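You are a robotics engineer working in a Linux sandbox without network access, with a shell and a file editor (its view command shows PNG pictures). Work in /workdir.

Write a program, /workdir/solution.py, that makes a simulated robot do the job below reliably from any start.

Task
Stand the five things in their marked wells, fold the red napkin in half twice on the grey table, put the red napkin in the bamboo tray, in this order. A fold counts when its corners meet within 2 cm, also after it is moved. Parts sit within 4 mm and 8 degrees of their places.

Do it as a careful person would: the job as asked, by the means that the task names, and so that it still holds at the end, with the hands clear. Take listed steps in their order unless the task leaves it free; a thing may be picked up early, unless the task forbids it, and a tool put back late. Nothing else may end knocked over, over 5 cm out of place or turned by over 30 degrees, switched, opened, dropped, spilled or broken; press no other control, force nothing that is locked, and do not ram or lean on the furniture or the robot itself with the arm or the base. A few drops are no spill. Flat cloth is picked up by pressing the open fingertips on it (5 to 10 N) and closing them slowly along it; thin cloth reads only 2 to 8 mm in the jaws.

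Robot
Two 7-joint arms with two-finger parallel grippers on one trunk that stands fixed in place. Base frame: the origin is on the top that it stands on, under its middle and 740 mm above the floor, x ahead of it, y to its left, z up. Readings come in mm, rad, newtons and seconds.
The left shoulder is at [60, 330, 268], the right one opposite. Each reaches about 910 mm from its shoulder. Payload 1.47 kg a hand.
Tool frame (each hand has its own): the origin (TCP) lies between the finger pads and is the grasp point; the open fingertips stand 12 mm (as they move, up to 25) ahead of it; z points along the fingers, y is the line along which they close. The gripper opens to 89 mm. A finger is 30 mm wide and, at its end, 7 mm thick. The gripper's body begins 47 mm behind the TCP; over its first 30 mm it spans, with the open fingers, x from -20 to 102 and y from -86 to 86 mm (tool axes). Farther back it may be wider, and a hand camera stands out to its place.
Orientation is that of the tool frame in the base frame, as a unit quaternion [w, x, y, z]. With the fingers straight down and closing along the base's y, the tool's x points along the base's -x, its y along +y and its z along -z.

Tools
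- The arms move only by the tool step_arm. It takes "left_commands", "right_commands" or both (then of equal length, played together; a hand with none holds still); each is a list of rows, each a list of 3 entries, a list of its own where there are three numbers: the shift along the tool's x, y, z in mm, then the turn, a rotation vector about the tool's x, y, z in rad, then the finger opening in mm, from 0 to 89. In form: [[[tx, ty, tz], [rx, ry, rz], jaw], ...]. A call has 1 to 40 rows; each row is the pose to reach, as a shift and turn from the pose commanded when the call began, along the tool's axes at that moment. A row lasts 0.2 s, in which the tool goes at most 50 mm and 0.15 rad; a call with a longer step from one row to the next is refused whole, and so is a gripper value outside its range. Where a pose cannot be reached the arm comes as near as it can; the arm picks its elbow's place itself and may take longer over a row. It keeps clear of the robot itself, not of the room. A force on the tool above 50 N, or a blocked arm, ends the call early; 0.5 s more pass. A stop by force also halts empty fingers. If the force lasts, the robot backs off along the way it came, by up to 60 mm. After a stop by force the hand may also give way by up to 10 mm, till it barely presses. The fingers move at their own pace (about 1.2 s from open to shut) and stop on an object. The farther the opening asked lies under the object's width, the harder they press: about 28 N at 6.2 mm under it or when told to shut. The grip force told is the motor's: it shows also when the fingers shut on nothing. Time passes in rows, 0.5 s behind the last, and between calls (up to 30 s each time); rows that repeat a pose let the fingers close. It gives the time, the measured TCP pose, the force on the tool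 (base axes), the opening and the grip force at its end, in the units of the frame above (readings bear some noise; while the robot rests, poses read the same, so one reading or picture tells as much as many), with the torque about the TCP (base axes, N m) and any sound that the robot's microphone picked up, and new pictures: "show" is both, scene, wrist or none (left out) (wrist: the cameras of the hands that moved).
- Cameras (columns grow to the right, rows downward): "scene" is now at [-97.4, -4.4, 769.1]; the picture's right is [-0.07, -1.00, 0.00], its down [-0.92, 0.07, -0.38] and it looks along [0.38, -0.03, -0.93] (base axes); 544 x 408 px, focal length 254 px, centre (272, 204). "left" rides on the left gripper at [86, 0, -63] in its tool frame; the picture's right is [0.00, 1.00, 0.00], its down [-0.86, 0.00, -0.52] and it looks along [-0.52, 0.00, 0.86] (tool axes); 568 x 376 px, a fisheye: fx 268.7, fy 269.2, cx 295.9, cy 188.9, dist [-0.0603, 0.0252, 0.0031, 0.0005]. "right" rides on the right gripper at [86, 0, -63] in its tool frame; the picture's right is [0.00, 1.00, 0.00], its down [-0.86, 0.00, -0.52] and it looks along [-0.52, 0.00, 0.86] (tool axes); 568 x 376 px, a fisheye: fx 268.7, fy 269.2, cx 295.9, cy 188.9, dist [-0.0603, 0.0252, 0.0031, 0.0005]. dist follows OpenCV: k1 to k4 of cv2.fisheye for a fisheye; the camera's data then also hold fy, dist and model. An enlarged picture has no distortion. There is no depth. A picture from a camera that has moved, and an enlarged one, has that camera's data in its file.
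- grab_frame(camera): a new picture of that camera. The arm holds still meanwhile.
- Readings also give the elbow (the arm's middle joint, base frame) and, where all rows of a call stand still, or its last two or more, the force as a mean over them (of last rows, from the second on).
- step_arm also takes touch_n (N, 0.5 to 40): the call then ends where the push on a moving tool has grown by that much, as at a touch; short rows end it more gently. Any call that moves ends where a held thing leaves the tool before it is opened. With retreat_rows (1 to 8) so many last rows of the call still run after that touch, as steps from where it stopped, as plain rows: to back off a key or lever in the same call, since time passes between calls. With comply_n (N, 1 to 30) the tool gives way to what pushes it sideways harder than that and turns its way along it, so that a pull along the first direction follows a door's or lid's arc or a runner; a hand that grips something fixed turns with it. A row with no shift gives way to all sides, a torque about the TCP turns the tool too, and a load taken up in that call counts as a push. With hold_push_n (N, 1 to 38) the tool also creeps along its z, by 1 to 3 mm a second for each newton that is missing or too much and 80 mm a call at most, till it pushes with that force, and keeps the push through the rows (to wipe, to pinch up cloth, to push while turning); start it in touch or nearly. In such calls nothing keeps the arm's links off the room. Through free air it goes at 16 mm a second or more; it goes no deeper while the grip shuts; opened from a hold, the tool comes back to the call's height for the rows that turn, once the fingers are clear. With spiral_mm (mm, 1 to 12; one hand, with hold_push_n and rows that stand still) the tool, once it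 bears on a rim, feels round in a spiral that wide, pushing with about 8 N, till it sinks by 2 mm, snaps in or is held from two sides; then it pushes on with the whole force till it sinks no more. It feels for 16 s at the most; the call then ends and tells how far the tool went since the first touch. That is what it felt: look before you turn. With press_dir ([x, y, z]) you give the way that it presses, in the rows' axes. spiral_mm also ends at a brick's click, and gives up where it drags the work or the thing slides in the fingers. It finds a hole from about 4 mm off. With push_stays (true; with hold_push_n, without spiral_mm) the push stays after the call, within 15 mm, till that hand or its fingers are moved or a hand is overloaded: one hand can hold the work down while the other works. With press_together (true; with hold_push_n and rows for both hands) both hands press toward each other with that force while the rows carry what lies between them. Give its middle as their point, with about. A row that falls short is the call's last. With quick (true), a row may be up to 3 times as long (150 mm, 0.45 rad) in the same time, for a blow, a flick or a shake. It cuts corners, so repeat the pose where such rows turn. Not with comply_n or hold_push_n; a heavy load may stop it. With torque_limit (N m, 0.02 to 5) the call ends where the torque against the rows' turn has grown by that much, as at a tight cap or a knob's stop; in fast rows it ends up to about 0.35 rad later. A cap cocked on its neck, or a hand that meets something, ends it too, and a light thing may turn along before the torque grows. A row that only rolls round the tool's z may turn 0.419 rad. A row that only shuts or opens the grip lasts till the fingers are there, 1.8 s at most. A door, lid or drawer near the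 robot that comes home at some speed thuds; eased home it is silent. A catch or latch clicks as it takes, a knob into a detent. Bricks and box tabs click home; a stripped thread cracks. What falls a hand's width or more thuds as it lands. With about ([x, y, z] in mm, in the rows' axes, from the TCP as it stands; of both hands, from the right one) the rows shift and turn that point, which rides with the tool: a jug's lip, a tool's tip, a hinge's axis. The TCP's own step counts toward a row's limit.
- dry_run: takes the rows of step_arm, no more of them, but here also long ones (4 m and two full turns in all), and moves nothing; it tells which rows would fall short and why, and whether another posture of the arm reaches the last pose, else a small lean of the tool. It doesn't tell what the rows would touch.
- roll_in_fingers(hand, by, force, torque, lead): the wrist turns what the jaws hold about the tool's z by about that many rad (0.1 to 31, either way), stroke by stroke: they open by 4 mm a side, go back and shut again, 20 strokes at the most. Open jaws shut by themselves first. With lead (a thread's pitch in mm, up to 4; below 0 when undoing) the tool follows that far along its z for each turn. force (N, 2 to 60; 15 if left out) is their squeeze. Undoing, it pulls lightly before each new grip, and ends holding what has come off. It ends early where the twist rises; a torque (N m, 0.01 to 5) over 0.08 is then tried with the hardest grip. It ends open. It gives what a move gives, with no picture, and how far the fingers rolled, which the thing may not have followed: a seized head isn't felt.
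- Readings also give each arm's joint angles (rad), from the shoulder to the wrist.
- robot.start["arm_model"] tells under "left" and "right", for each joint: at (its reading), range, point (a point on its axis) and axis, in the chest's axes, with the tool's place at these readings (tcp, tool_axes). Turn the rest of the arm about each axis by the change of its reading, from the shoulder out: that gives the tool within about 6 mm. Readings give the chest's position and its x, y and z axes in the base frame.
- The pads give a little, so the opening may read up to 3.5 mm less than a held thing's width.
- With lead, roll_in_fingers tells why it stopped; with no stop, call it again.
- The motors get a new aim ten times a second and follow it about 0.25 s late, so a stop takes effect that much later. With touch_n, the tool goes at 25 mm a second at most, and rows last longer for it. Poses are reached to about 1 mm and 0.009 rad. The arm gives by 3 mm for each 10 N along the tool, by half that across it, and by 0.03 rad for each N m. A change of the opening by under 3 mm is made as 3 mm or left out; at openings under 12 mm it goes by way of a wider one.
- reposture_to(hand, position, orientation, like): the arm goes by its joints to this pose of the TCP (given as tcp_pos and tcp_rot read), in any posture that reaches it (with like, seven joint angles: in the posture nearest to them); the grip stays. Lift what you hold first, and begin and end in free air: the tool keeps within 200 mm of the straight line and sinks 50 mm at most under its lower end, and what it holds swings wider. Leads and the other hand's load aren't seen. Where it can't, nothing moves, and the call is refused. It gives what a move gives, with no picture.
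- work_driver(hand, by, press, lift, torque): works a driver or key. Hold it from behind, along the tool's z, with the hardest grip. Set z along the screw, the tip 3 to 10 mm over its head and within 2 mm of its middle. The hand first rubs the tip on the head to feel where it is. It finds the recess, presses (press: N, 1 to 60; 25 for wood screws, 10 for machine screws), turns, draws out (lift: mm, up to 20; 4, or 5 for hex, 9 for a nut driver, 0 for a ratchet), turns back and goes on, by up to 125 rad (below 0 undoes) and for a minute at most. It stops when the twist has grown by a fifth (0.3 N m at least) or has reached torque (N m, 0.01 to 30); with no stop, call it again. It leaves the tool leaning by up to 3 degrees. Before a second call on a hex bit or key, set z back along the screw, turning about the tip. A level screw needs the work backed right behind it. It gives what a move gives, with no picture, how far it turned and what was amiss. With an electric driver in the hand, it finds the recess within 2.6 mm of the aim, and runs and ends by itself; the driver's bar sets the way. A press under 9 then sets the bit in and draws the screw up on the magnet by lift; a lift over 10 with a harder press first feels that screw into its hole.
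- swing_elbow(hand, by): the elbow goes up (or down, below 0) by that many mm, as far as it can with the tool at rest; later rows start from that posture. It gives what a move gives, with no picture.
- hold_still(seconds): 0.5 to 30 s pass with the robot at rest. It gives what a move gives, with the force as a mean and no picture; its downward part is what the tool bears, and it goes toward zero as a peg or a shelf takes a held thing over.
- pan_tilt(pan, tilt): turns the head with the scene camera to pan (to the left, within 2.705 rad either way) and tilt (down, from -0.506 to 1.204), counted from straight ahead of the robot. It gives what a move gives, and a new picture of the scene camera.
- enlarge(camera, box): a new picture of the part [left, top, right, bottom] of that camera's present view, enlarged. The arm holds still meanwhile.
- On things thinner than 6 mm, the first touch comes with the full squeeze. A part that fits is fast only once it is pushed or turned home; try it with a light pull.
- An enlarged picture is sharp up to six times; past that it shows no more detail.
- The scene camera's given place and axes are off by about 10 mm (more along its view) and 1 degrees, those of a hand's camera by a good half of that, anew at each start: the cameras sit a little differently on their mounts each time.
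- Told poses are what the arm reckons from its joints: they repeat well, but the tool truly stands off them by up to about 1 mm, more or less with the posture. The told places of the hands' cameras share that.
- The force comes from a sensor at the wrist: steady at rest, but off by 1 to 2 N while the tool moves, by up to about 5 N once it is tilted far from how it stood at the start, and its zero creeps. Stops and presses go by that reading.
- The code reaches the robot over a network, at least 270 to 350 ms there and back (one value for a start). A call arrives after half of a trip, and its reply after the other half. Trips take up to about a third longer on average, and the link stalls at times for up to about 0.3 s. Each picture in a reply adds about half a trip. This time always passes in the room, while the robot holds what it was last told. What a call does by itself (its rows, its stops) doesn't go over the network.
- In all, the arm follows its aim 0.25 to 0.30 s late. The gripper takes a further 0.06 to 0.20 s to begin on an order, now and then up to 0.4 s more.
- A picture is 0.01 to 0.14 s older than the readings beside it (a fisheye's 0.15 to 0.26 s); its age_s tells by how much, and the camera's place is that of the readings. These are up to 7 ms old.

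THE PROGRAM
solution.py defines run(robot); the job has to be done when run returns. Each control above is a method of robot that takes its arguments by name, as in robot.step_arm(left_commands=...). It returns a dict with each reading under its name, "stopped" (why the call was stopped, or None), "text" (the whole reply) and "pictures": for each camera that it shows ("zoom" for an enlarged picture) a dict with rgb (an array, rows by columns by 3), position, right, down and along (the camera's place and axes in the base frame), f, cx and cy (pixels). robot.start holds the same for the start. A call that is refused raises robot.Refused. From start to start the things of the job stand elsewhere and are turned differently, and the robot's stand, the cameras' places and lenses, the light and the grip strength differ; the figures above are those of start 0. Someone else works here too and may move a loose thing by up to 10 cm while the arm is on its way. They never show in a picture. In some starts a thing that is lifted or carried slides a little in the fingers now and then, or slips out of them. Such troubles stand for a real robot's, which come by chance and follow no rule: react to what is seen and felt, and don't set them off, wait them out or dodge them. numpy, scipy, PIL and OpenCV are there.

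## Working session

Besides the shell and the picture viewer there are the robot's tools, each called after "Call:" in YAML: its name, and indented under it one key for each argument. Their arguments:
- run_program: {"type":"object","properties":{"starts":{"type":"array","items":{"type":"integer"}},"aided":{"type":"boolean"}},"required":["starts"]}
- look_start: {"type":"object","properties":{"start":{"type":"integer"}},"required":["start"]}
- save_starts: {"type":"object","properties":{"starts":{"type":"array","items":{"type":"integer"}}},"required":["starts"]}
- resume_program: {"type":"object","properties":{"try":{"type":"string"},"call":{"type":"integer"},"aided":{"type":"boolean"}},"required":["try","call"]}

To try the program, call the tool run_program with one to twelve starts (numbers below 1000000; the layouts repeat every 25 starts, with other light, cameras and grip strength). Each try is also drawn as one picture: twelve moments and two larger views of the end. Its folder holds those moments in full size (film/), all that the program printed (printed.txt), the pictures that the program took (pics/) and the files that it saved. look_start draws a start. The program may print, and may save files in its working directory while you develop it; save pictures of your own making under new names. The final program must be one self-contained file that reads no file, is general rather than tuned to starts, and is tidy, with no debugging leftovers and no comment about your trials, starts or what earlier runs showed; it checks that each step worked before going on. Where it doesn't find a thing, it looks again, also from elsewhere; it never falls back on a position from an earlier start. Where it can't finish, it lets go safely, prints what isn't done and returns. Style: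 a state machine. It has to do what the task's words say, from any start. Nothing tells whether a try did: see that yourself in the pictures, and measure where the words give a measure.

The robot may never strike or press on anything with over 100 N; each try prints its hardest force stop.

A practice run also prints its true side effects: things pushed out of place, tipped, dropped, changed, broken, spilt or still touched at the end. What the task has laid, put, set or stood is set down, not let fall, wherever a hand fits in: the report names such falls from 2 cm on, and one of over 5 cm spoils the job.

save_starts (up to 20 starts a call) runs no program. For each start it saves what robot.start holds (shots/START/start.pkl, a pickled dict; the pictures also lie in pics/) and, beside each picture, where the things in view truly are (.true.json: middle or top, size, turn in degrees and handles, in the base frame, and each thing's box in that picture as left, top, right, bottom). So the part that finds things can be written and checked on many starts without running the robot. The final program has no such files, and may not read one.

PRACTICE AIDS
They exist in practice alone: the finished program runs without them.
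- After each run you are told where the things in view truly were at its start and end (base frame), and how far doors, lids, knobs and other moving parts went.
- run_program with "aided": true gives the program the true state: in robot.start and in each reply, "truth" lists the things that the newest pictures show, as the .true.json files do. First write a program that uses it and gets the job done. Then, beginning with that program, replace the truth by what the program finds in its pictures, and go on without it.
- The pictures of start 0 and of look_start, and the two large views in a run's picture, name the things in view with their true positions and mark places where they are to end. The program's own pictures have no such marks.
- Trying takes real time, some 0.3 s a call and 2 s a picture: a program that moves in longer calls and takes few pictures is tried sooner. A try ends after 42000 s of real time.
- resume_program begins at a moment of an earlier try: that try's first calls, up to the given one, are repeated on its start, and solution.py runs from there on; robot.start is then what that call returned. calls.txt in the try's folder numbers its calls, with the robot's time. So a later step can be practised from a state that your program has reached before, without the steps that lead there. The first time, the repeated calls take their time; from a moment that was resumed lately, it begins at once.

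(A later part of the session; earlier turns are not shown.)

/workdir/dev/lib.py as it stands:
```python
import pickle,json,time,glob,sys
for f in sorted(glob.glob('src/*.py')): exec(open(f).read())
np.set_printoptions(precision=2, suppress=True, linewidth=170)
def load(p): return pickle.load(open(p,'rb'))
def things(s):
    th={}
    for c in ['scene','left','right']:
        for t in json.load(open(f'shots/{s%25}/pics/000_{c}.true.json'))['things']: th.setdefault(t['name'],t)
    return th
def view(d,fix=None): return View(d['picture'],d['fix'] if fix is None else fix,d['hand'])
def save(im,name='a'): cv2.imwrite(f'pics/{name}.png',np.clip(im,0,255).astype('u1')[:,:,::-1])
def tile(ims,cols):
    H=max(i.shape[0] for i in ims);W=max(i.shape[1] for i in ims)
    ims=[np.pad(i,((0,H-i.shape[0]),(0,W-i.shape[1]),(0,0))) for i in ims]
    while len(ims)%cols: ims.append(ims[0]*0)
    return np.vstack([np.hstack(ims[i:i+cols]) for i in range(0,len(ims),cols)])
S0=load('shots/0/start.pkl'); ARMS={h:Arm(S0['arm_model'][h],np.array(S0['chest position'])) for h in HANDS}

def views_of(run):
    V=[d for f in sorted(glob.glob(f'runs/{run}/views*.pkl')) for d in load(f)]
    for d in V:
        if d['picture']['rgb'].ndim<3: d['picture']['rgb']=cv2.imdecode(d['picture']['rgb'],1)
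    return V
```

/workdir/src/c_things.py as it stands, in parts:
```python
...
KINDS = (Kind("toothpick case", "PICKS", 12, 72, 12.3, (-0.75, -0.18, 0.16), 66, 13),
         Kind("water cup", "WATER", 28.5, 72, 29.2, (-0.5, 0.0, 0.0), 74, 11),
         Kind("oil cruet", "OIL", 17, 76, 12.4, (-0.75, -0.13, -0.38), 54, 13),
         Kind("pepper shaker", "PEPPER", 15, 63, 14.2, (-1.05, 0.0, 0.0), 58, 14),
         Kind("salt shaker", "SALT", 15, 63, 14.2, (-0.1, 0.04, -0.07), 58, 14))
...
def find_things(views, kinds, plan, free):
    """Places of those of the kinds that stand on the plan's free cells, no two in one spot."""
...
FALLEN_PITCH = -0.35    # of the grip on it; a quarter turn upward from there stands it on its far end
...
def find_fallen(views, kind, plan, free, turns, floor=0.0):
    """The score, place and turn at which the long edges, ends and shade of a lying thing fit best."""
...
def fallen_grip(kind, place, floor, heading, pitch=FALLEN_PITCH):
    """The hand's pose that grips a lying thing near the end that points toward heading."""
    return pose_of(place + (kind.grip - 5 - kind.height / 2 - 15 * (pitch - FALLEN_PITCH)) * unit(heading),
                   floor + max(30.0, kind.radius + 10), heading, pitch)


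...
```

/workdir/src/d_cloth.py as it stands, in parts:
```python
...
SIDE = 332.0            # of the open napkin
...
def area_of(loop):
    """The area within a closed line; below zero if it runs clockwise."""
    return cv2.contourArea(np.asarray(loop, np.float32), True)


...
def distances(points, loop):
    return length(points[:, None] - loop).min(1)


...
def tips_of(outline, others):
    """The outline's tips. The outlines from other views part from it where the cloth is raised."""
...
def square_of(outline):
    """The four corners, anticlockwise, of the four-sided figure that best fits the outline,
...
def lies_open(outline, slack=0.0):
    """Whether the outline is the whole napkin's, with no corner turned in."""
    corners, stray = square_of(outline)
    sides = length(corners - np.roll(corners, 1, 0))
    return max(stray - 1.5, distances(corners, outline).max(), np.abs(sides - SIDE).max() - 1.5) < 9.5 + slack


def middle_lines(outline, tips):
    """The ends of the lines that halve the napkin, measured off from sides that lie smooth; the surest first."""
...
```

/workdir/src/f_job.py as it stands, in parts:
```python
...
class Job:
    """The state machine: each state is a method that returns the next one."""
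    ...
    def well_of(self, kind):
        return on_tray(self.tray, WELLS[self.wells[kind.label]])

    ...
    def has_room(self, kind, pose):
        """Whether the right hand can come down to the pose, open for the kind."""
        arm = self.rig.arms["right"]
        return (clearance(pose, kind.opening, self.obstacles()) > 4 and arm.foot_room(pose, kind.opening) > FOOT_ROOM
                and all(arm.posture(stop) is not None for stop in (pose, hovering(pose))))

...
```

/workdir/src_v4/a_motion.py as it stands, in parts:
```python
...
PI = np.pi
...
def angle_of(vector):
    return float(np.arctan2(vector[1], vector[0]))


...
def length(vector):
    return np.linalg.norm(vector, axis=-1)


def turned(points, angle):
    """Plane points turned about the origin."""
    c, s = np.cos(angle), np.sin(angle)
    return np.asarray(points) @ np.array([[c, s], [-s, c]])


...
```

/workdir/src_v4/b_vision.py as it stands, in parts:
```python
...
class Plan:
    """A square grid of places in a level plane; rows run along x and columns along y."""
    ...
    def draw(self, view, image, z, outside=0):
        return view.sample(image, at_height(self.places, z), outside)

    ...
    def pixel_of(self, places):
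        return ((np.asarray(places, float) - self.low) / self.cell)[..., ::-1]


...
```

```bash
cd /workdir; cat > dev/t55.py <<'E'
exec(open('dev/lib.py').read())
D=[d for f in ('057','058','060','062') for d in load(f'pics/surv{f}.pkl')]
R=[]
for d in D:
    o=d['outlines'][1]; a=area_of(o)/SIDE**2
    if a<0.96 or d['true'] is None: continue
    c=d['true']; q,stray=square_of(o); sides=length(q-np.roll(q,1,0))
    if np.abs(sides-SIDE).max()>13 or stray>19: continue
    cd=distances(q,o); i=cd.argmax(); j=length(c[:,:2]-q[i]).argmin()
    errs=np.array([length(c-np.r_[p,1]).min() for p in q])
    oth=[]
    for x in d['outlines'][::2]:
        q2,s2=square_of(x); k=length(q2-q[i]).argmin(); oth.append(distances(q2,x)[k])
    R.append((errs.max(),f"{d['run'][:3]} {d['run'].split('start')[1]:2} {d['k']} err {errs.round().astype(int)} z {c[:,2].astype(int)} | a {a:.2f} stray {stray:.1f} corners {cd.round().astype(int)} oth {np.round(oth).astype(int)} at {q[i].round().astype(int)} sides {(sides-SIDE).round().astype(int)} {lies_open(o)} {len(middle_lines(o,tips_of(o,d['outlines'][::2])))}"))
for r in sorted(R): print(r[1])
E
python3 dev/t55.py
```

```text
060 36 1 err [7 4 4 3] z [1 2 1 4] | a 0.99 stray 3.4 corners [3 0 3 1] oth [3 2] at [159  43] sides [ 3 -3 -1 -4] True 2
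062 56 2 err [5 6 7 3] z [1 1 1 1] | a 1.01 stray 8.4 corners [3 5 9 2] oth [1 6] at [498  87] sides [2 1 1 2] True 2
060 43 2 err [5 7 5 5] z [6 1 1 1] | a 1.02 stray 7.2 corners [1 4 7 1] oth [2 1] at [501  90] sides [4 5 0 4] True 4
062 55 2 err [5 8 7 6] z [3 1 1 1] | a 1.02 stray 8.8 corners [1 2 4 9] oth [ 1 11] at [500  97] sides [3 4 5 0] True 4
060 43 3 err [8 7 3 4] z [6 2 1 1] | a 1.02 stray 6.4 corners [3 3 7 1] oth [1 2] at [498  91] sides [3 6 0 3] True 4
060 37 4 err [8 8 2 7] z [1 1 1 1] | a 1.00 stray 7.1 corners [4 7 5 1] oth [13  0] at [ 496 -237] sides [ 0  4 -2 -2] True 4
058 13 4 err [4 7 8 4] z [1 1 4 3] | a 1.01 stray 10.1 corners [ 2  4  6 10] oth [1 5] at [494 100] sides [ 0  3  5 -1] False 2
062 52 3 err [9 2 2 6] z [1 1 1 1] | a 1.02 stray 7.6 corners [8 3 1 4] oth [7 6] at [ 132 -241] sides [0 2 2 6] True 4
060 36 5 err [9 8 3 8] z [1 1 1 3] | a 1.01 stray 5.2 corners [2 6 3 2] oth [21  2] at [ 497 -288] sides [-2  3  4  0] True 2
058 19 5 err [9 4 5 5] z [1 5 1 1] | a 1.02 stray 6.6 corners [5 7 7 0] oth [11  1] at [ 504 -237] sides [ 4  7  3 -2] True 1
062 47 8 err [6 9 7 3] z [1 2 1 2] | a 1.02 stray 5.8 corners [1 3 6 4] oth [7 3] at [ 503 -240] sides [4 2 5 3] True 4
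062 54 4 err [9 6 4 2] z [1 1 1 1] | a 1.00 stray 4.4 corners [3 4 3 3] oth [4 1] at [ 457 -248] sides [-6  5  2  2] True 3
058 13 5 err [3 9 8 4] z [1 2 4 3] | a 1.01 stray 6.4 corners [1 5 6 7] oth [1 3] at [495 102] sides [0 3 4 0] True 4
060 41 6 err [ 8 11  7  4] z [1 1 1 1] | a 1.02 stray 6.9 corners [1 4 6 7] oth [1 7] at [489  95] sides [1 3 5 2] True 4
058 0  4 err [ 7 11  4  6] z [7 1 1 1] | a 1.01 stray 4.2 corners [2 5 2 1] oth [12  2] at [ 499 -236] sides [ 3  1 -2  5] True 1
060 37 3 err [ 9 12 10  2] z [1 1 1 1] | a 0.99 stray 8.8 corners [2 7 9 4] oth [12  3] at [ 503 -226] sides [-8  0  5 -2] True 3
062 48 8 err [12  8  2  6] z [1 1 1 1] | a 1.01 stray 7.2 corners [6 7 5 1] oth [28  2] at [ 491 -241] sides [ 3  4  1 -2] True 1
060 42 6 err [ 9 12  6  3] z [1 5 1 8] | a 1.01 stray 5.4 corners [3 5 4 4] oth [5 6] at [ 159 -234] sides [-5  2  3  4] True 4
060 45 6 err [ 2  8 13  6] z [ 1  2  1 11] | a 1.01 stray 8.9 corners [1 4 6 9] oth [3 8] at [492  94] sides [ 3  4  3 -1] True 4
062 51 3 err [ 8  3  5 13] z [1 1 5 1] | a 1.01 stray 6.9 corners [3 3 0 7] oth [6 5] at [132  96] sides [ 0  1 -1  7] True 4
058 9  5 err [ 6 12 14  1] z [ 1  1  1 11] | a 1.01 stray 6.3 corners [1 5 5 6] oth [1 0] at [487 101] sides [-2  3  3  1] True 4
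060 45 5 err [14  8  4  3] z [ 1  1  1 10] | a 1.00 stray 8.7 corners [4 9 7 2] oth [18  1] at [ 483 -243] sides [ 1 -7  2  7] True 4
062 49 7 err [11 15 15  3] z [11  2  1 10] | a 1.00 stray 9.6 corners [ 7  5 10  1] oth [1 6] at [499  72] sides [ 2 -6  4  3] False 1
058 16 5 err [ 8  7 15  8] z [ 1  1  1 12] | a 1.02 stray 6.5 corners [2 5 7 2] oth [2 1] at [507  81] sides [ 2 -2  1 10] True 4
058 17 5 err [15 12  4  3] z [1 1 1 9] | a 1.00 stray 10.8 corners [ 7 11  9  2] oth [20  1] at [ 500 -238] sides [ 1  5  1 -4] False 2
060 41 5 err [16 12  3 10] z [1 1 1 2] | a 1.01 stray 9.8 corners [ 5 10  4  3] oth [20  2] at [ 487 -254] sides [-9  4  7  7] False 0
060 39 6 err [10  8 16  5] z [ 6  1  1 12] | a 1.01 stray 10.6 corners [ 4  4 11  2] oth [11  1] at [488  43] sides [ 1  4  3 -4] False 2
062 53 7 err [10  4 16  3] z [ 1  1  1 11] | a 1.00 stray 11.2 corners [ 5  4 11  2] oth [5 9] at [489  90] sides [ 2  2  1 -2] False 2
060 39 7 err [10  9 17  6] z [ 6  2  1 12] | a 1.01 stray 11.0 corners [ 4  5 11  1] oth [21  2] at [495  40] sides [ 3  5  2 -1] False 2
062 49 2 err [ 9  5 17  3] z [ 1  1  1 11] | a 1.00 stray 11.0 corners [ 4  5 11  1] oth [1 7] at [497  78] sides [-1 -4  3  2] False 2
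060 38 3 err [ 6  3 18  9] z [ 1  1  7 10] | a 0.99 stray 11.4 corners [ 1  5 12  4] oth [ 1 10] at [484 103] sides [ 1 -8  3 -2] False 4
060 38 4 err [ 2  3  5 18] z [ 2  1  2 10] | a 1.02 stray 11.1 corners [ 1  2  5 12] oth [2 8] at [497 100] sides [2 3 7 1] False 2
062 58 7 err [11  5 18  5] z [ 1  1  1 13] | a 1.00 stray 10.7 corners [ 5  5 11  1] oth [3 8] at [496  85] sides [ 1  0  0 -1] False 2
060 38 5 err [ 4  2  4 19] z [ 1  2  3 10] | a 1.01 stray 11.9 corners [ 1  0  5 12] oth [3 8] at [500 101] sides [2 2 3 1] False 2
060 45 4 err [14  4  0 19] z [1 1 1 8] | a 1.00 stray 9.6 corners [ 9  5  3 10] oth [11 11] at [140  96] sides [-7  3  1  4] False 2
062 49 3 err [20  8  7  2] z [1 1 1 1] | a 1.01 stray 15.8 corners [16  6  7  5] oth [15 13] at [160 105] sides [-1  3  5  2] False 2
062 58 6 err [ 3  5 21  6] z [ 1  1  1 14] | a 1.01 stray 11.3 corners [ 1  1 12  7] oth [12  1] at [ 500 -228] sides [ 8 -1 -3  2] False 2
062 48 5 err [12  6  5 22] z [1 1 1 1] | a 1.02 stray 13.4 corners [ 6  4  1 14] oth [15 13] at [141  88] sides [1 9 2 1] False 1
058 23 4 err [23  8  3  5] z [ 5  1  1 16] | a 1.00 stray 12.0 corners [ 4  6 12  0] oth [4 2] at [506  89] sides [-10   2   7   2] False 0
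062 49 4 err [ 4 24  6  2] z [1 1 1 3] | a 1.01 stray 16.1 corners [ 3 17  6  3] oth [15 17] at [ 149 -244] sides [4 2 2 0] False 2
058 17 4 err [28  2  3 11] z [1 1 1 9] | a 1.00 stray 9.3 corners [9 4 5 2] oth [10  9] at [ 155 -245] sides [ 4 -6  1  1] True 2
058 23 3 err [10 29  8  7] z [ 2  1  4 22] | a 1.01 stray 14.3 corners [ 3 10 14  1] oth [2 2] at [504  93] sides [ 4  5 -3  4] False 1
062 48 7 err [ 6 29  7  3] z [1 1 1 1] | a 1.00 stray 7.2 corners [2 7 4 3] oth [8 7] at [ 178 -249] sides [-3  2 -1  5] True 0
062 47 6 err [36 10  6  7] z [1 1 1 4] | a 1.01 stray 11.7 corners [12  7  0  4] oth [11 12] at [ 129 -231] sides [-10   5   5   4] False 2
```

```bash
cd /workdir; cat > dev/t56.py <<'E'
exec(open('dev/lib.py').read())
D=[d for f in ('057','058','060','062') for d in load(f'pics/surv{f}.pkl')]
R=[];ims=[]
def flaw(o):
    q,stray=square_of(o); sides=length(q-np.roll(q,1,0))
    return max(stray-1.5,distances(q,o).max(),np.abs(sides-SIDE).max()-1.5)
for d in D:
    o=d['outlines'][1]; a=area_of(o)/SIDE**2
    if a<0.96 or d['true'] is None: continue
    c=d['true']; q,stray=square_of(o); sides=length(q-np.roll(q,1,0))
    if np.abs(sides-SIDE).max()>13 or stray>19: continue
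    errs=np.array([length(c-np.r_[p,1]).min() for p in q])
    # outward bulge near corners
    bul=[]
    for i in range(4):
        near=o[length(o-q[i])<60]; out=[]
        for j,s in ((1,-1),(-1,1)):
            w=q[(i+j)%4]-q[i]; loc=turned(near-q[i],-angle_of(w)); m=(loc[:,0]>8)&(np.abs(loc[:,1])<loc[:,0]); y=loc[m,1]*s
            out.append(np.ptp(y) if len(y) else 99)
        bul.append(max(out))
    R.append((errs.max(),f"{d['run'][:3]} {d['run'].split('start')[1]:2} {d['k']} err {errs.round().astype(int)} zmax {c[:,2].max():.0f} flaws {np.round([flaw(x) for x in d['outlines']],1)} ptp {np.round(bul).astype(int)}"))
    v=view(d['view']); i=errs.argmax(); P=Plan(q[i]-50,q[i]+50,0.6); im=np.ascontiguousarray(np.clip(P.draw(v,v.rgb,1.0)[::-1,::-1]*1.2,0,255))
    px=lambda p:tuple(int(a) for a in (np.array(im.shape[1::-1])-1-P.pixel_of(p[:2])))
    for p in c: cv2.circle(im,px(p),2,(0,255,0),-1)
    cv2.putText(im,f"{d['run'].split('start')[1]} {d['k']} e{errs.max():.0f}",(2,12),0,0.45,(255,255,0),1); ims.append((errs.max(),im))
for r in sorted(R): print(r[1])
save(tile([i for _,i in sorted(ims,key=lambda e:e[0])],10))
E
python3 dev/t56.py
```

```text
060 36 1 err [7 4 4 3] zmax 4 flaws [37.1  3.4 40.9] ptp [4 3 4 3]
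062 56 2 err [5 6 7 3] zmax 1 flaws [56.1  8.9 49.3] ptp [3 2 9 4]
060 43 2 err [5 7 5 5] zmax 6 flaws [45.7  7.3 50. ] ptp [3 2 5 4]
062 55 2 err [5 8 7 6] zmax 3 flaws [22.5  9.3 27.9] ptp [3 2 2 9]
060 43 3 err [8 7 3 4] zmax 6 flaws [46.4  6.7 50.6] ptp [3 2 5 4]
060 37 4 err [8 8 2 7] zmax 1 flaws [38.3  7.2 41.8] ptp [4 2 5 4]
058 13 4 err [4 7 8 4] zmax 4 flaws [38.  10.1 39.7] ptp [3 4 5 9]
062 52 3 err [9 2 2 6] zmax 1 flaws [18.7  7.6 22.9] ptp [5 4 3 4]
060 36 5 err [9 8 3 8] zmax 3 flaws [38.8  5.5 39.7] ptp [3 3 2 5]
058 19 5 err [9 4 5 5] zmax 5 flaws [37.1  7.3 43.4] ptp [4 6 6 5]
062 47 8 err [6 9 7 3] zmax 2 flaws [35.6  6.1 36.9] ptp [3 2 5 3]
062 54 4 err [9 6 4 2] zmax 1 flaws [37.1  4.4 41.3] ptp [5 4 4 6]
058 13 5 err [3 9 8 4] zmax 4 flaws [38.2  6.6 41. ] ptp [5 5 3 5]
060 41 6 err [ 8 11  7  4] zmax 1 flaws [42.5  7.4 45.8] ptp [4 4 4 4]
058 0  4 err [ 7 11  4  6] zmax 7 flaws [33.   4.6 39.3] ptp [4 2 2 3]
060 37 3 err [ 9 12 10  2] zmax 1 flaws [39.6  9.  40.1] ptp [3 6 5 5]
062 48 8 err [12  8  2  6] zmax 1 flaws [60.1  7.3 42.2] ptp [6 4 3 5]
060 42 6 err [ 9 12  6  3] zmax 8 flaws [36.6  5.4 40.5] ptp [6 6 2 3]
060 45 6 err [ 2  8 13  6] zmax 11 flaws [36.   9.4 37.3] ptp [6 4 4 7]
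062 51 3 err [ 8  3  5 13] zmax 5 flaws [12.1  7.  13.9] ptp [6 3 4 5]
058 9  5 err [ 6 12 14  1] zmax 11 flaws [34.7  6.4 39.8] ptp [5 5 2 7]
060 45 5 err [14  8  4  3] zmax 10 flaws [33.4  8.8 34. ] ptp [7 6 4 2]
062 49 7 err [11 15 15  3] zmax 11 flaws [47.9  9.9 39.9] ptp [9 3 7 4]
058 16 5 err [ 8  7 15  8] zmax 12 flaws [28.   8.1 33.9] ptp [3 6 5 2]
058 17 5 err [15 12  4  3] zmax 9 flaws [42.4 11.4 43.4] ptp [5 9 8 5]
060 41 5 err [16 12  3 10] zmax 2 flaws [47.4 10.1 52.1] ptp [9 4 3 3]
060 39 6 err [10  8 16  5] zmax 12 flaws [42.5 11.2 42.8] ptp [5 2 9 3]
062 53 7 err [10  4 16  3] zmax 11 flaws [37.2 11.3 36.8] ptp [ 5  2 13  4]
060 39 7 err [10  9 17  6] zmax 12 flaws [39.3 11.4 42.6] ptp [5 2 9 4]
062 49 2 err [ 9  5 17  3] zmax 11 flaws [52.  11.1 41.8] ptp [7 3 8 4]
060 38 3 err [ 6  3 18  9] zmax 10 flaws [34.9 11.9 34.2] ptp [7 2 8 7]
060 38 4 err [ 2  3  5 18] zmax 10 flaws [43.3 11.6 44.9] ptp [ 3  2  2 10]
062 58 7 err [11  5 18  5] zmax 13 flaws [39.  10.9 42.4] ptp [ 6  3 11  4]
060 38 5 err [ 4  2  4 19] zmax 10 flaws [43.5 11.9 45.7] ptp [ 3  3  3 11]
060 45 4 err [14  4  0 19] zmax 8 flaws [19.5 10.2 26.2] ptp [9 3 4 9]
062 49 3 err [20  8  7  2] zmax 1 flaws [39.4 15.8 38.9] ptp [14  5  5  2]
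062 58 6 err [ 3  5 21  6] zmax 14 flaws [44.3 11.9 45.5] ptp [ 4  3 11  4]
062 48 5 err [12  6  5 22] zmax 1 flaws [33.6 13.9 29.3] ptp [ 3  4  2 11]
058 23 4 err [23  8  3  5] zmax 16 flaws [39.  12.3 42.3] ptp [11  2 16  6]
062 49 4 err [ 4 24  6  2] zmax 3 flaws [26.3 16.6 31.9] ptp [ 3 17  4  4]
058 17 4 err [28  2  3 11] zmax 9 flaws [41.9  9.3 39. ] ptp [5 2 4 5]
058 23 3 err [10 29  8  7] zmax 22 flaws [42.1 14.3 48.3] ptp [ 4  8 15  4]
062 48 7 err [ 6 29  7  3] zmax 1 flaws [55.9  7.  45.5] ptp [ 4 12  2  3]
062 47 6 err [36 10  6  7] zmax 4 flaws [15.2 11.7 19.2] ptp [13  4  3  3]
```

View /workdir/pics/a.png

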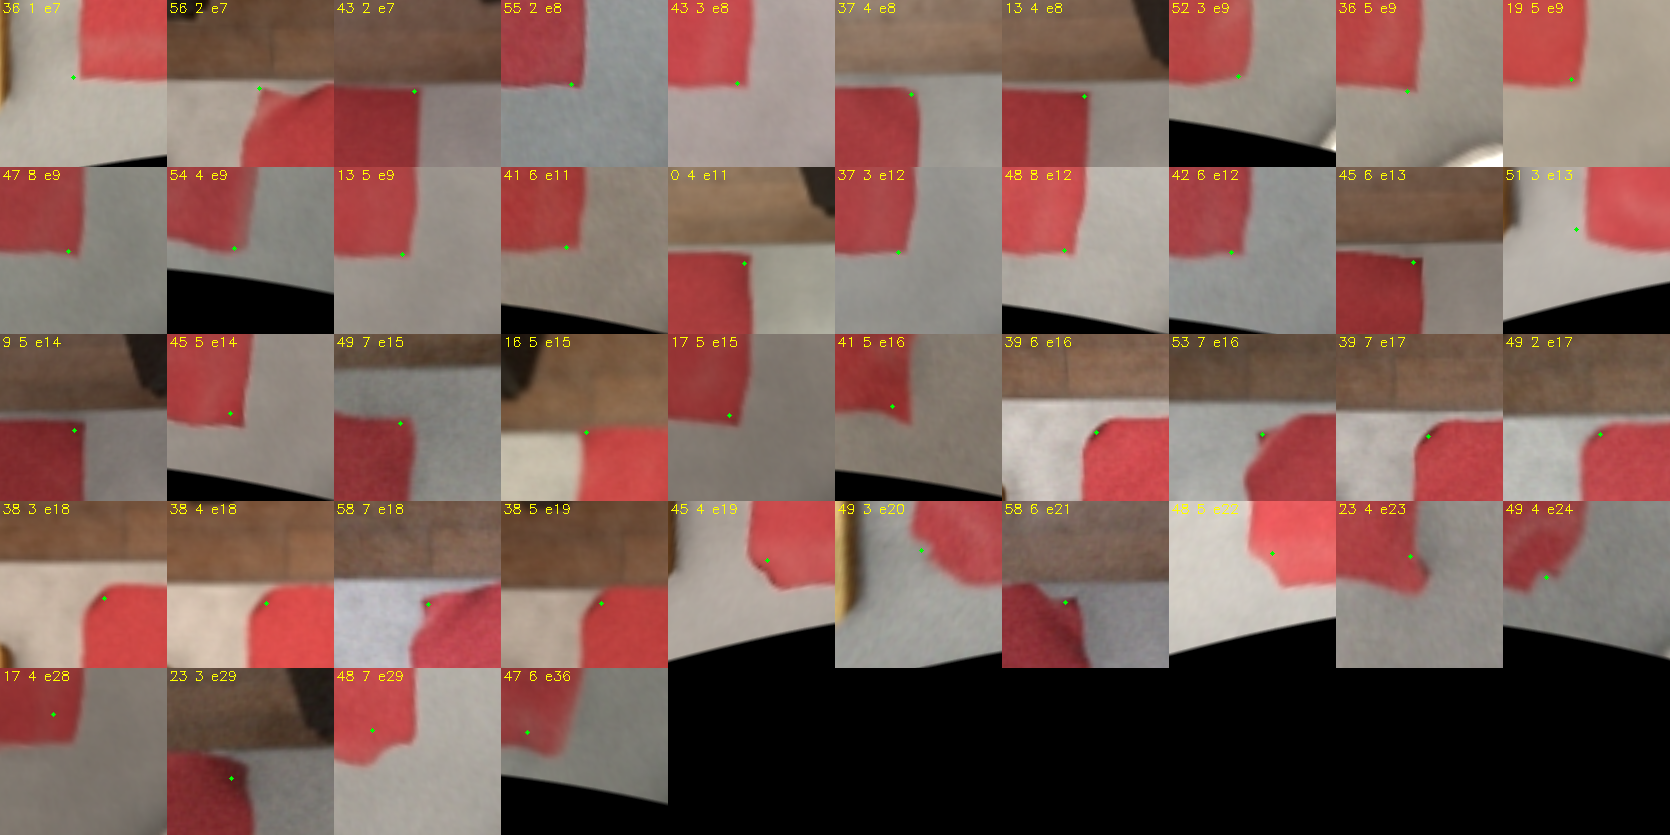

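```bash
cd /workdir; grep -n "STATE\|Trouble\|top " runs/062_start50/log.txt | sed -n '28,75p' | cut -c1-150; grep -n -B7 -A3 "left the tool" runs/062_start50/calls.log | cut -c1-260; python3 - <<'E'
exec(open('dev/lib.py').read())
last=None
for d in views_of('062_start50'):
    t=[t for t in d['truth'] or [] if t['name']=='salt shaker']
    if t and t[0].get('middle')!=last: last=t[0].get('middle'); print(d['n'],d['tag'],last)
E
```

```text
45:STATE pick 259.5 call 143
46:   top PEPPER 0.0 [-1.7  -0.29]
47:STATE carry 271.7 call 150
48:Trouble: stopped in row 5 (right hand): the held thing left the tool; the commanded pose is now the measured one
49:STATE recover 273.4 call 151
50:STATE locate_tray 276.0 call 153
51:STATE measure_wells 280.9 call 156
52:STATE survey_things 298.8 call 165
53:STATE pick 329.0 call 183
54:   top PEPPER 0.0 [-4.34 -1.41]
55:STATE carry 343.5 call 189
56:STATE place 348.7 call 190
57:   top PEPPER 95.0 [ 0.84 -0.47]
59:STATE check_seat 361.6 call 197
60:   top PEPPER 5.0 [0.17 1.69]
61:STATE survey_things 364.1 call 200
62:STATE pick 380.0 call 209
63:   top SALT 0.0 [5.18 6.94]
64:STATE carry 391.6 call 216
65:Trouble: stopped in row 6 (right hand): the held thing left the tool; the commanded pose is now the measured one
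66:STATE recover 393.6 call 217
67:STATE locate_tray 396.3 call 219
68:STATE measure_wells 401.2 call 222
69:STATE survey_things 420.5 call 231
70:Trouble: the salt shaker does not show
71:STATE recover 450.4 call 249
72:STATE locate_tray 455.8 call 250
73:STATE measure_wells 458.4 call 253
74:STATE survey_things 476.4 call 262
75:Trouble: the salt shaker does not show
76:STATE recover 506.5 call 280
77:STATE locate_tray 511.8 call 281
78:STATE measure_wells 514.3 call 284
79:STATE survey_things 532.4 call 293
80:Trouble: the salt shaker does not show
81:STATE recover 562.2 call 311
82:STATE locate_tray 567.3 call 312
83:STATE measure_wells 569.9 call 315
84:STATE survey_things 588.1 call 324
85:Trouble: the salt shaker does not show
86:STATE recover 616.3 call 342
87:STATE locate_tray 621.3 call 343
88:STATE measure_wells 623.8 call 346
89:STATE survey_things 642.3 call 355
90:Trouble: the salt shaker does not show
91:STATE recover 671.0 call 373
160-144 reposture_to {'hand': 'right', 'position': [350.74479585698873, -412.1021012891669, 125.57818015172933]} real 836 t=263.3 |r [349.9, -412.7, 125.4] F[-0.4, 0.3, 0.8] gap 88.8 gf 0.1 None
161-145 step_arm {'right_commands': 1} real 839 t=265.2 |r [350.4, -412.5, 125.3] F[-0.4, 0.2, 0.8] gap 49.9 gf 0.1 None
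162-146 dry_run {'right_commands': 4} real 841
163-147 hold_still {'seconds': 0.5} real 843 t=267.0  None
164-148 grab_frame {'camera': 'right'} real 845
165-149 step_arm {'right_commands': 5} real 850 t=269.5 |r [353.6, -388.0, 58.1] F[-0.5, 0.1, 0.8] gap 49.9 gf 0.0 None
166-150 step_arm {'right_commands': 1} real 855 t=271.7 |r [353.4, -388.0, 58.1] F[-0.6, 0.2, 1.1] gap 30.0 gf 24.4 None
167:151 step_arm {'right_commands': 21} real 861 t=273.4 |r [354.8, -348.5, 153.4] F[-0.8, 0.3, 0.7] gap 22.1 gf 0.0 stopped in row 5 (right hand): the held thing left the tool; the commanded pose is now the measured one
168:      > stopped in row 5 (right hand): the held thing left the tool; the commanded pose is now the measured one
169-152 step_arm {'right_commands': 1} real 866 t=274.9 |r [354.9, -348.4, 153.4] F[-0.3, 0.2, 0.7] gap 36.0 gf 0.1 None
170-153 step_arm {'left_commands': 1, 'right_commands': 1} real 869 t=276.0 |l [364.0, 640.0, 262.3] F[0.2, -0.5, 0.2] gap 88.8 gf 0.2 |r [354.5, -348.0, 170.2] F[-0.4, 0.2, 0.8] gap 36.0 gf 0.1 None
171-154 step_arm {'right_commands': 13} real 877 t=279.5 |r [322.6, 100.9, 315.4] F[-0.6, 0.3, -0.1] gap 88.3 gf 0.0 None
--
228-210 reposture_to {'hand': 'right', 'position': [98.12069645409645, -197.493279185341, 125.83921613699053]} real 1200 t=384.0 |r [97.4, -196.9, 125.7] F[-0.7, 0.5, -0.6] gap 88.8 gf 0.1 None
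229-211 step_arm {'right_commands': 1} real 1203 t=385.7 |r [98.2, -197.0, 125.4] F[-0.5, 0.5, -0.5] gap 49.7 gf 0.1 None
230-212 dry_run {'right_commands': 4} real 1205
231-213 hold_still {'seconds': 0.5} real 1207 t=387.6  None
232-214 grab_frame {'camera': 'right'} real 1209
233-215 step_arm {'right_commands': 4} real 1215 t=389.9 |r [94.9, -214.2, 58.2] F[-0.5, 0.7, -0.4] gap 49.7 gf 0.1 None
234-216 step_arm {'right_commands': 1} real 1220 t=391.6 |r [94.8, -214.1, 58.3] F[-0.8, 0.7, -0.2] gap 30.0 gf 20.7 None
235:217 step_arm {'right_commands': 26} real 1226 t=393.6 |r [124.6, -194.4, 152.8] F[-0.5, 0.2, -0.4] gap 22.1 gf 0.0 stopped in row 6 (right hand): the held thing left the tool; the commanded pose is now the measured one
236:      > stopped in row 6 (right hand): the held thing left the tool; the commanded pose is now the measured one
237-218 step_arm {'right_commands': 1} real 1229 t=395.2 |r [124.7, -193.9, 152.9] F[-0.5, 0.6, -0.5] gap 36.0 gf 0.0 None
238-219 step_arm {'left_commands': 1, 'right_commands': 1} real 1231 t=396.3 |l [363.8, 640.2, 262.0] F[0.3, -0.8, 0.3] gap 88.8 gf 0.0 |r [124.5, -194.7, 170.3] F[-0.3, 0.7, -0.4] gap 36.0 gf 0.2 None
239-220 step_arm {'right_commands': 9} real 1240 t=399.8 |r [323.2, 99.1, 315.7] F[-0.5, 0.2, -0.1] gap 88.8 gf 0.1 None
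```

View /workdir/runs/062_start50/film.png

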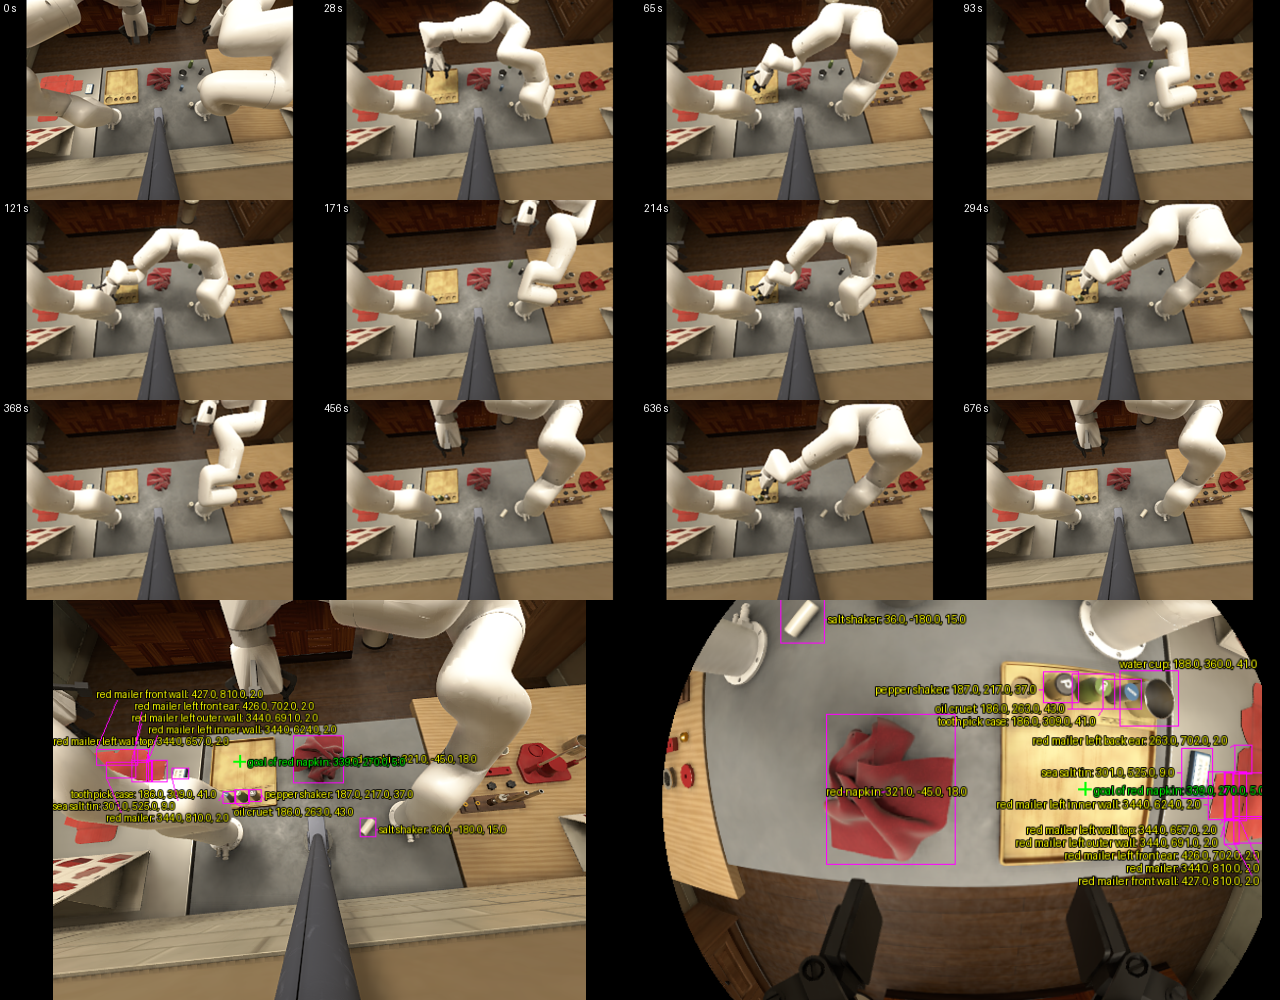

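```bash
cd /workdir; cat > dev/t57.py <<'E'
exec(open('dev/lib.py').read())
class Fake:
    start=S0; Refused=RuntimeError
V=[d for d in views_of('062_start50') if d['tag']=='survey_things'][-6:]
job=Job(Fake()); job.tray=np.array([300.,270,0]); job.wells={'SALT':0,'PEPPER':1,'OIL':2,'PICKS':3,'WATER':4}; kind=KINDS[4]; job.waiting=[kind]
plan=Plan((-70,-560),(540,395),2.0)
free = np.all([length(plan.places - post) > radius for post, radius in (((0, 0), 120), (job.rig.arms["left"].foot, 145), (job.rig.arms["right"].foot, 75),*[(job.well_of(k), 38) for k in KINDS if k not in job.waiting])], axis=0)
views=[view(d) for d in V]
print(find_things(views,[kind],plan,free))
for k in KINDS: print(k.label,find_fallen(views,k,plan,free,np.radians(np.arange(0,180,12))))
save(tile([v.rgb for v in views],3))
job.places={}
for x in range(140,-80,-20):
    row=''
    for y in range(-520,40,20):
        n=0
        for turn in np.arange(4)*PI/4:
            n+=any(job.has_room(kind,fallen_grip(kind,np.array([x,y],float),0,h,p)) for p in (FALLEN_PITCH,0.1,0.5) for h in (turn,turn+PI))
        row+=str(n)
    print(f'{x:4}',row)
E
python3 dev/t57.py
```

```text
{}
PICKS (np.float64(0.05403779458554974), array([180., 148.]), np.float64(0.4188790204786391))
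WATER (np.float64(0.09024125857555429), array([196., 162.]), np.float64(0.0))
OIL (np.float64(0.12218290181708767), array([  30., -186.]), np.float64(2.5132741228718345))
PEPPER (np.float64(0.11014883523766023), array([  26., -184.]), np.float64(2.303834612632515))
SALT (np.float64(0.1994880244050115), array([  26., -184.]), np.float64(2.303834612632515))
 140 4443322000000223344444444444
 120 4443321000000123344444444444
 100 4443310000000013344444444444
  80 4443310000000013344444444444
  60 4433210000000012334444444444
  40 4443210000000012344444444444
  20 4443220000000022344444444444
   0 4444220100001022444444444444
 -20 4444322110011223444444444444
 -40 4444333212212333444444444444
 -60 4444433333333334444444444444
```

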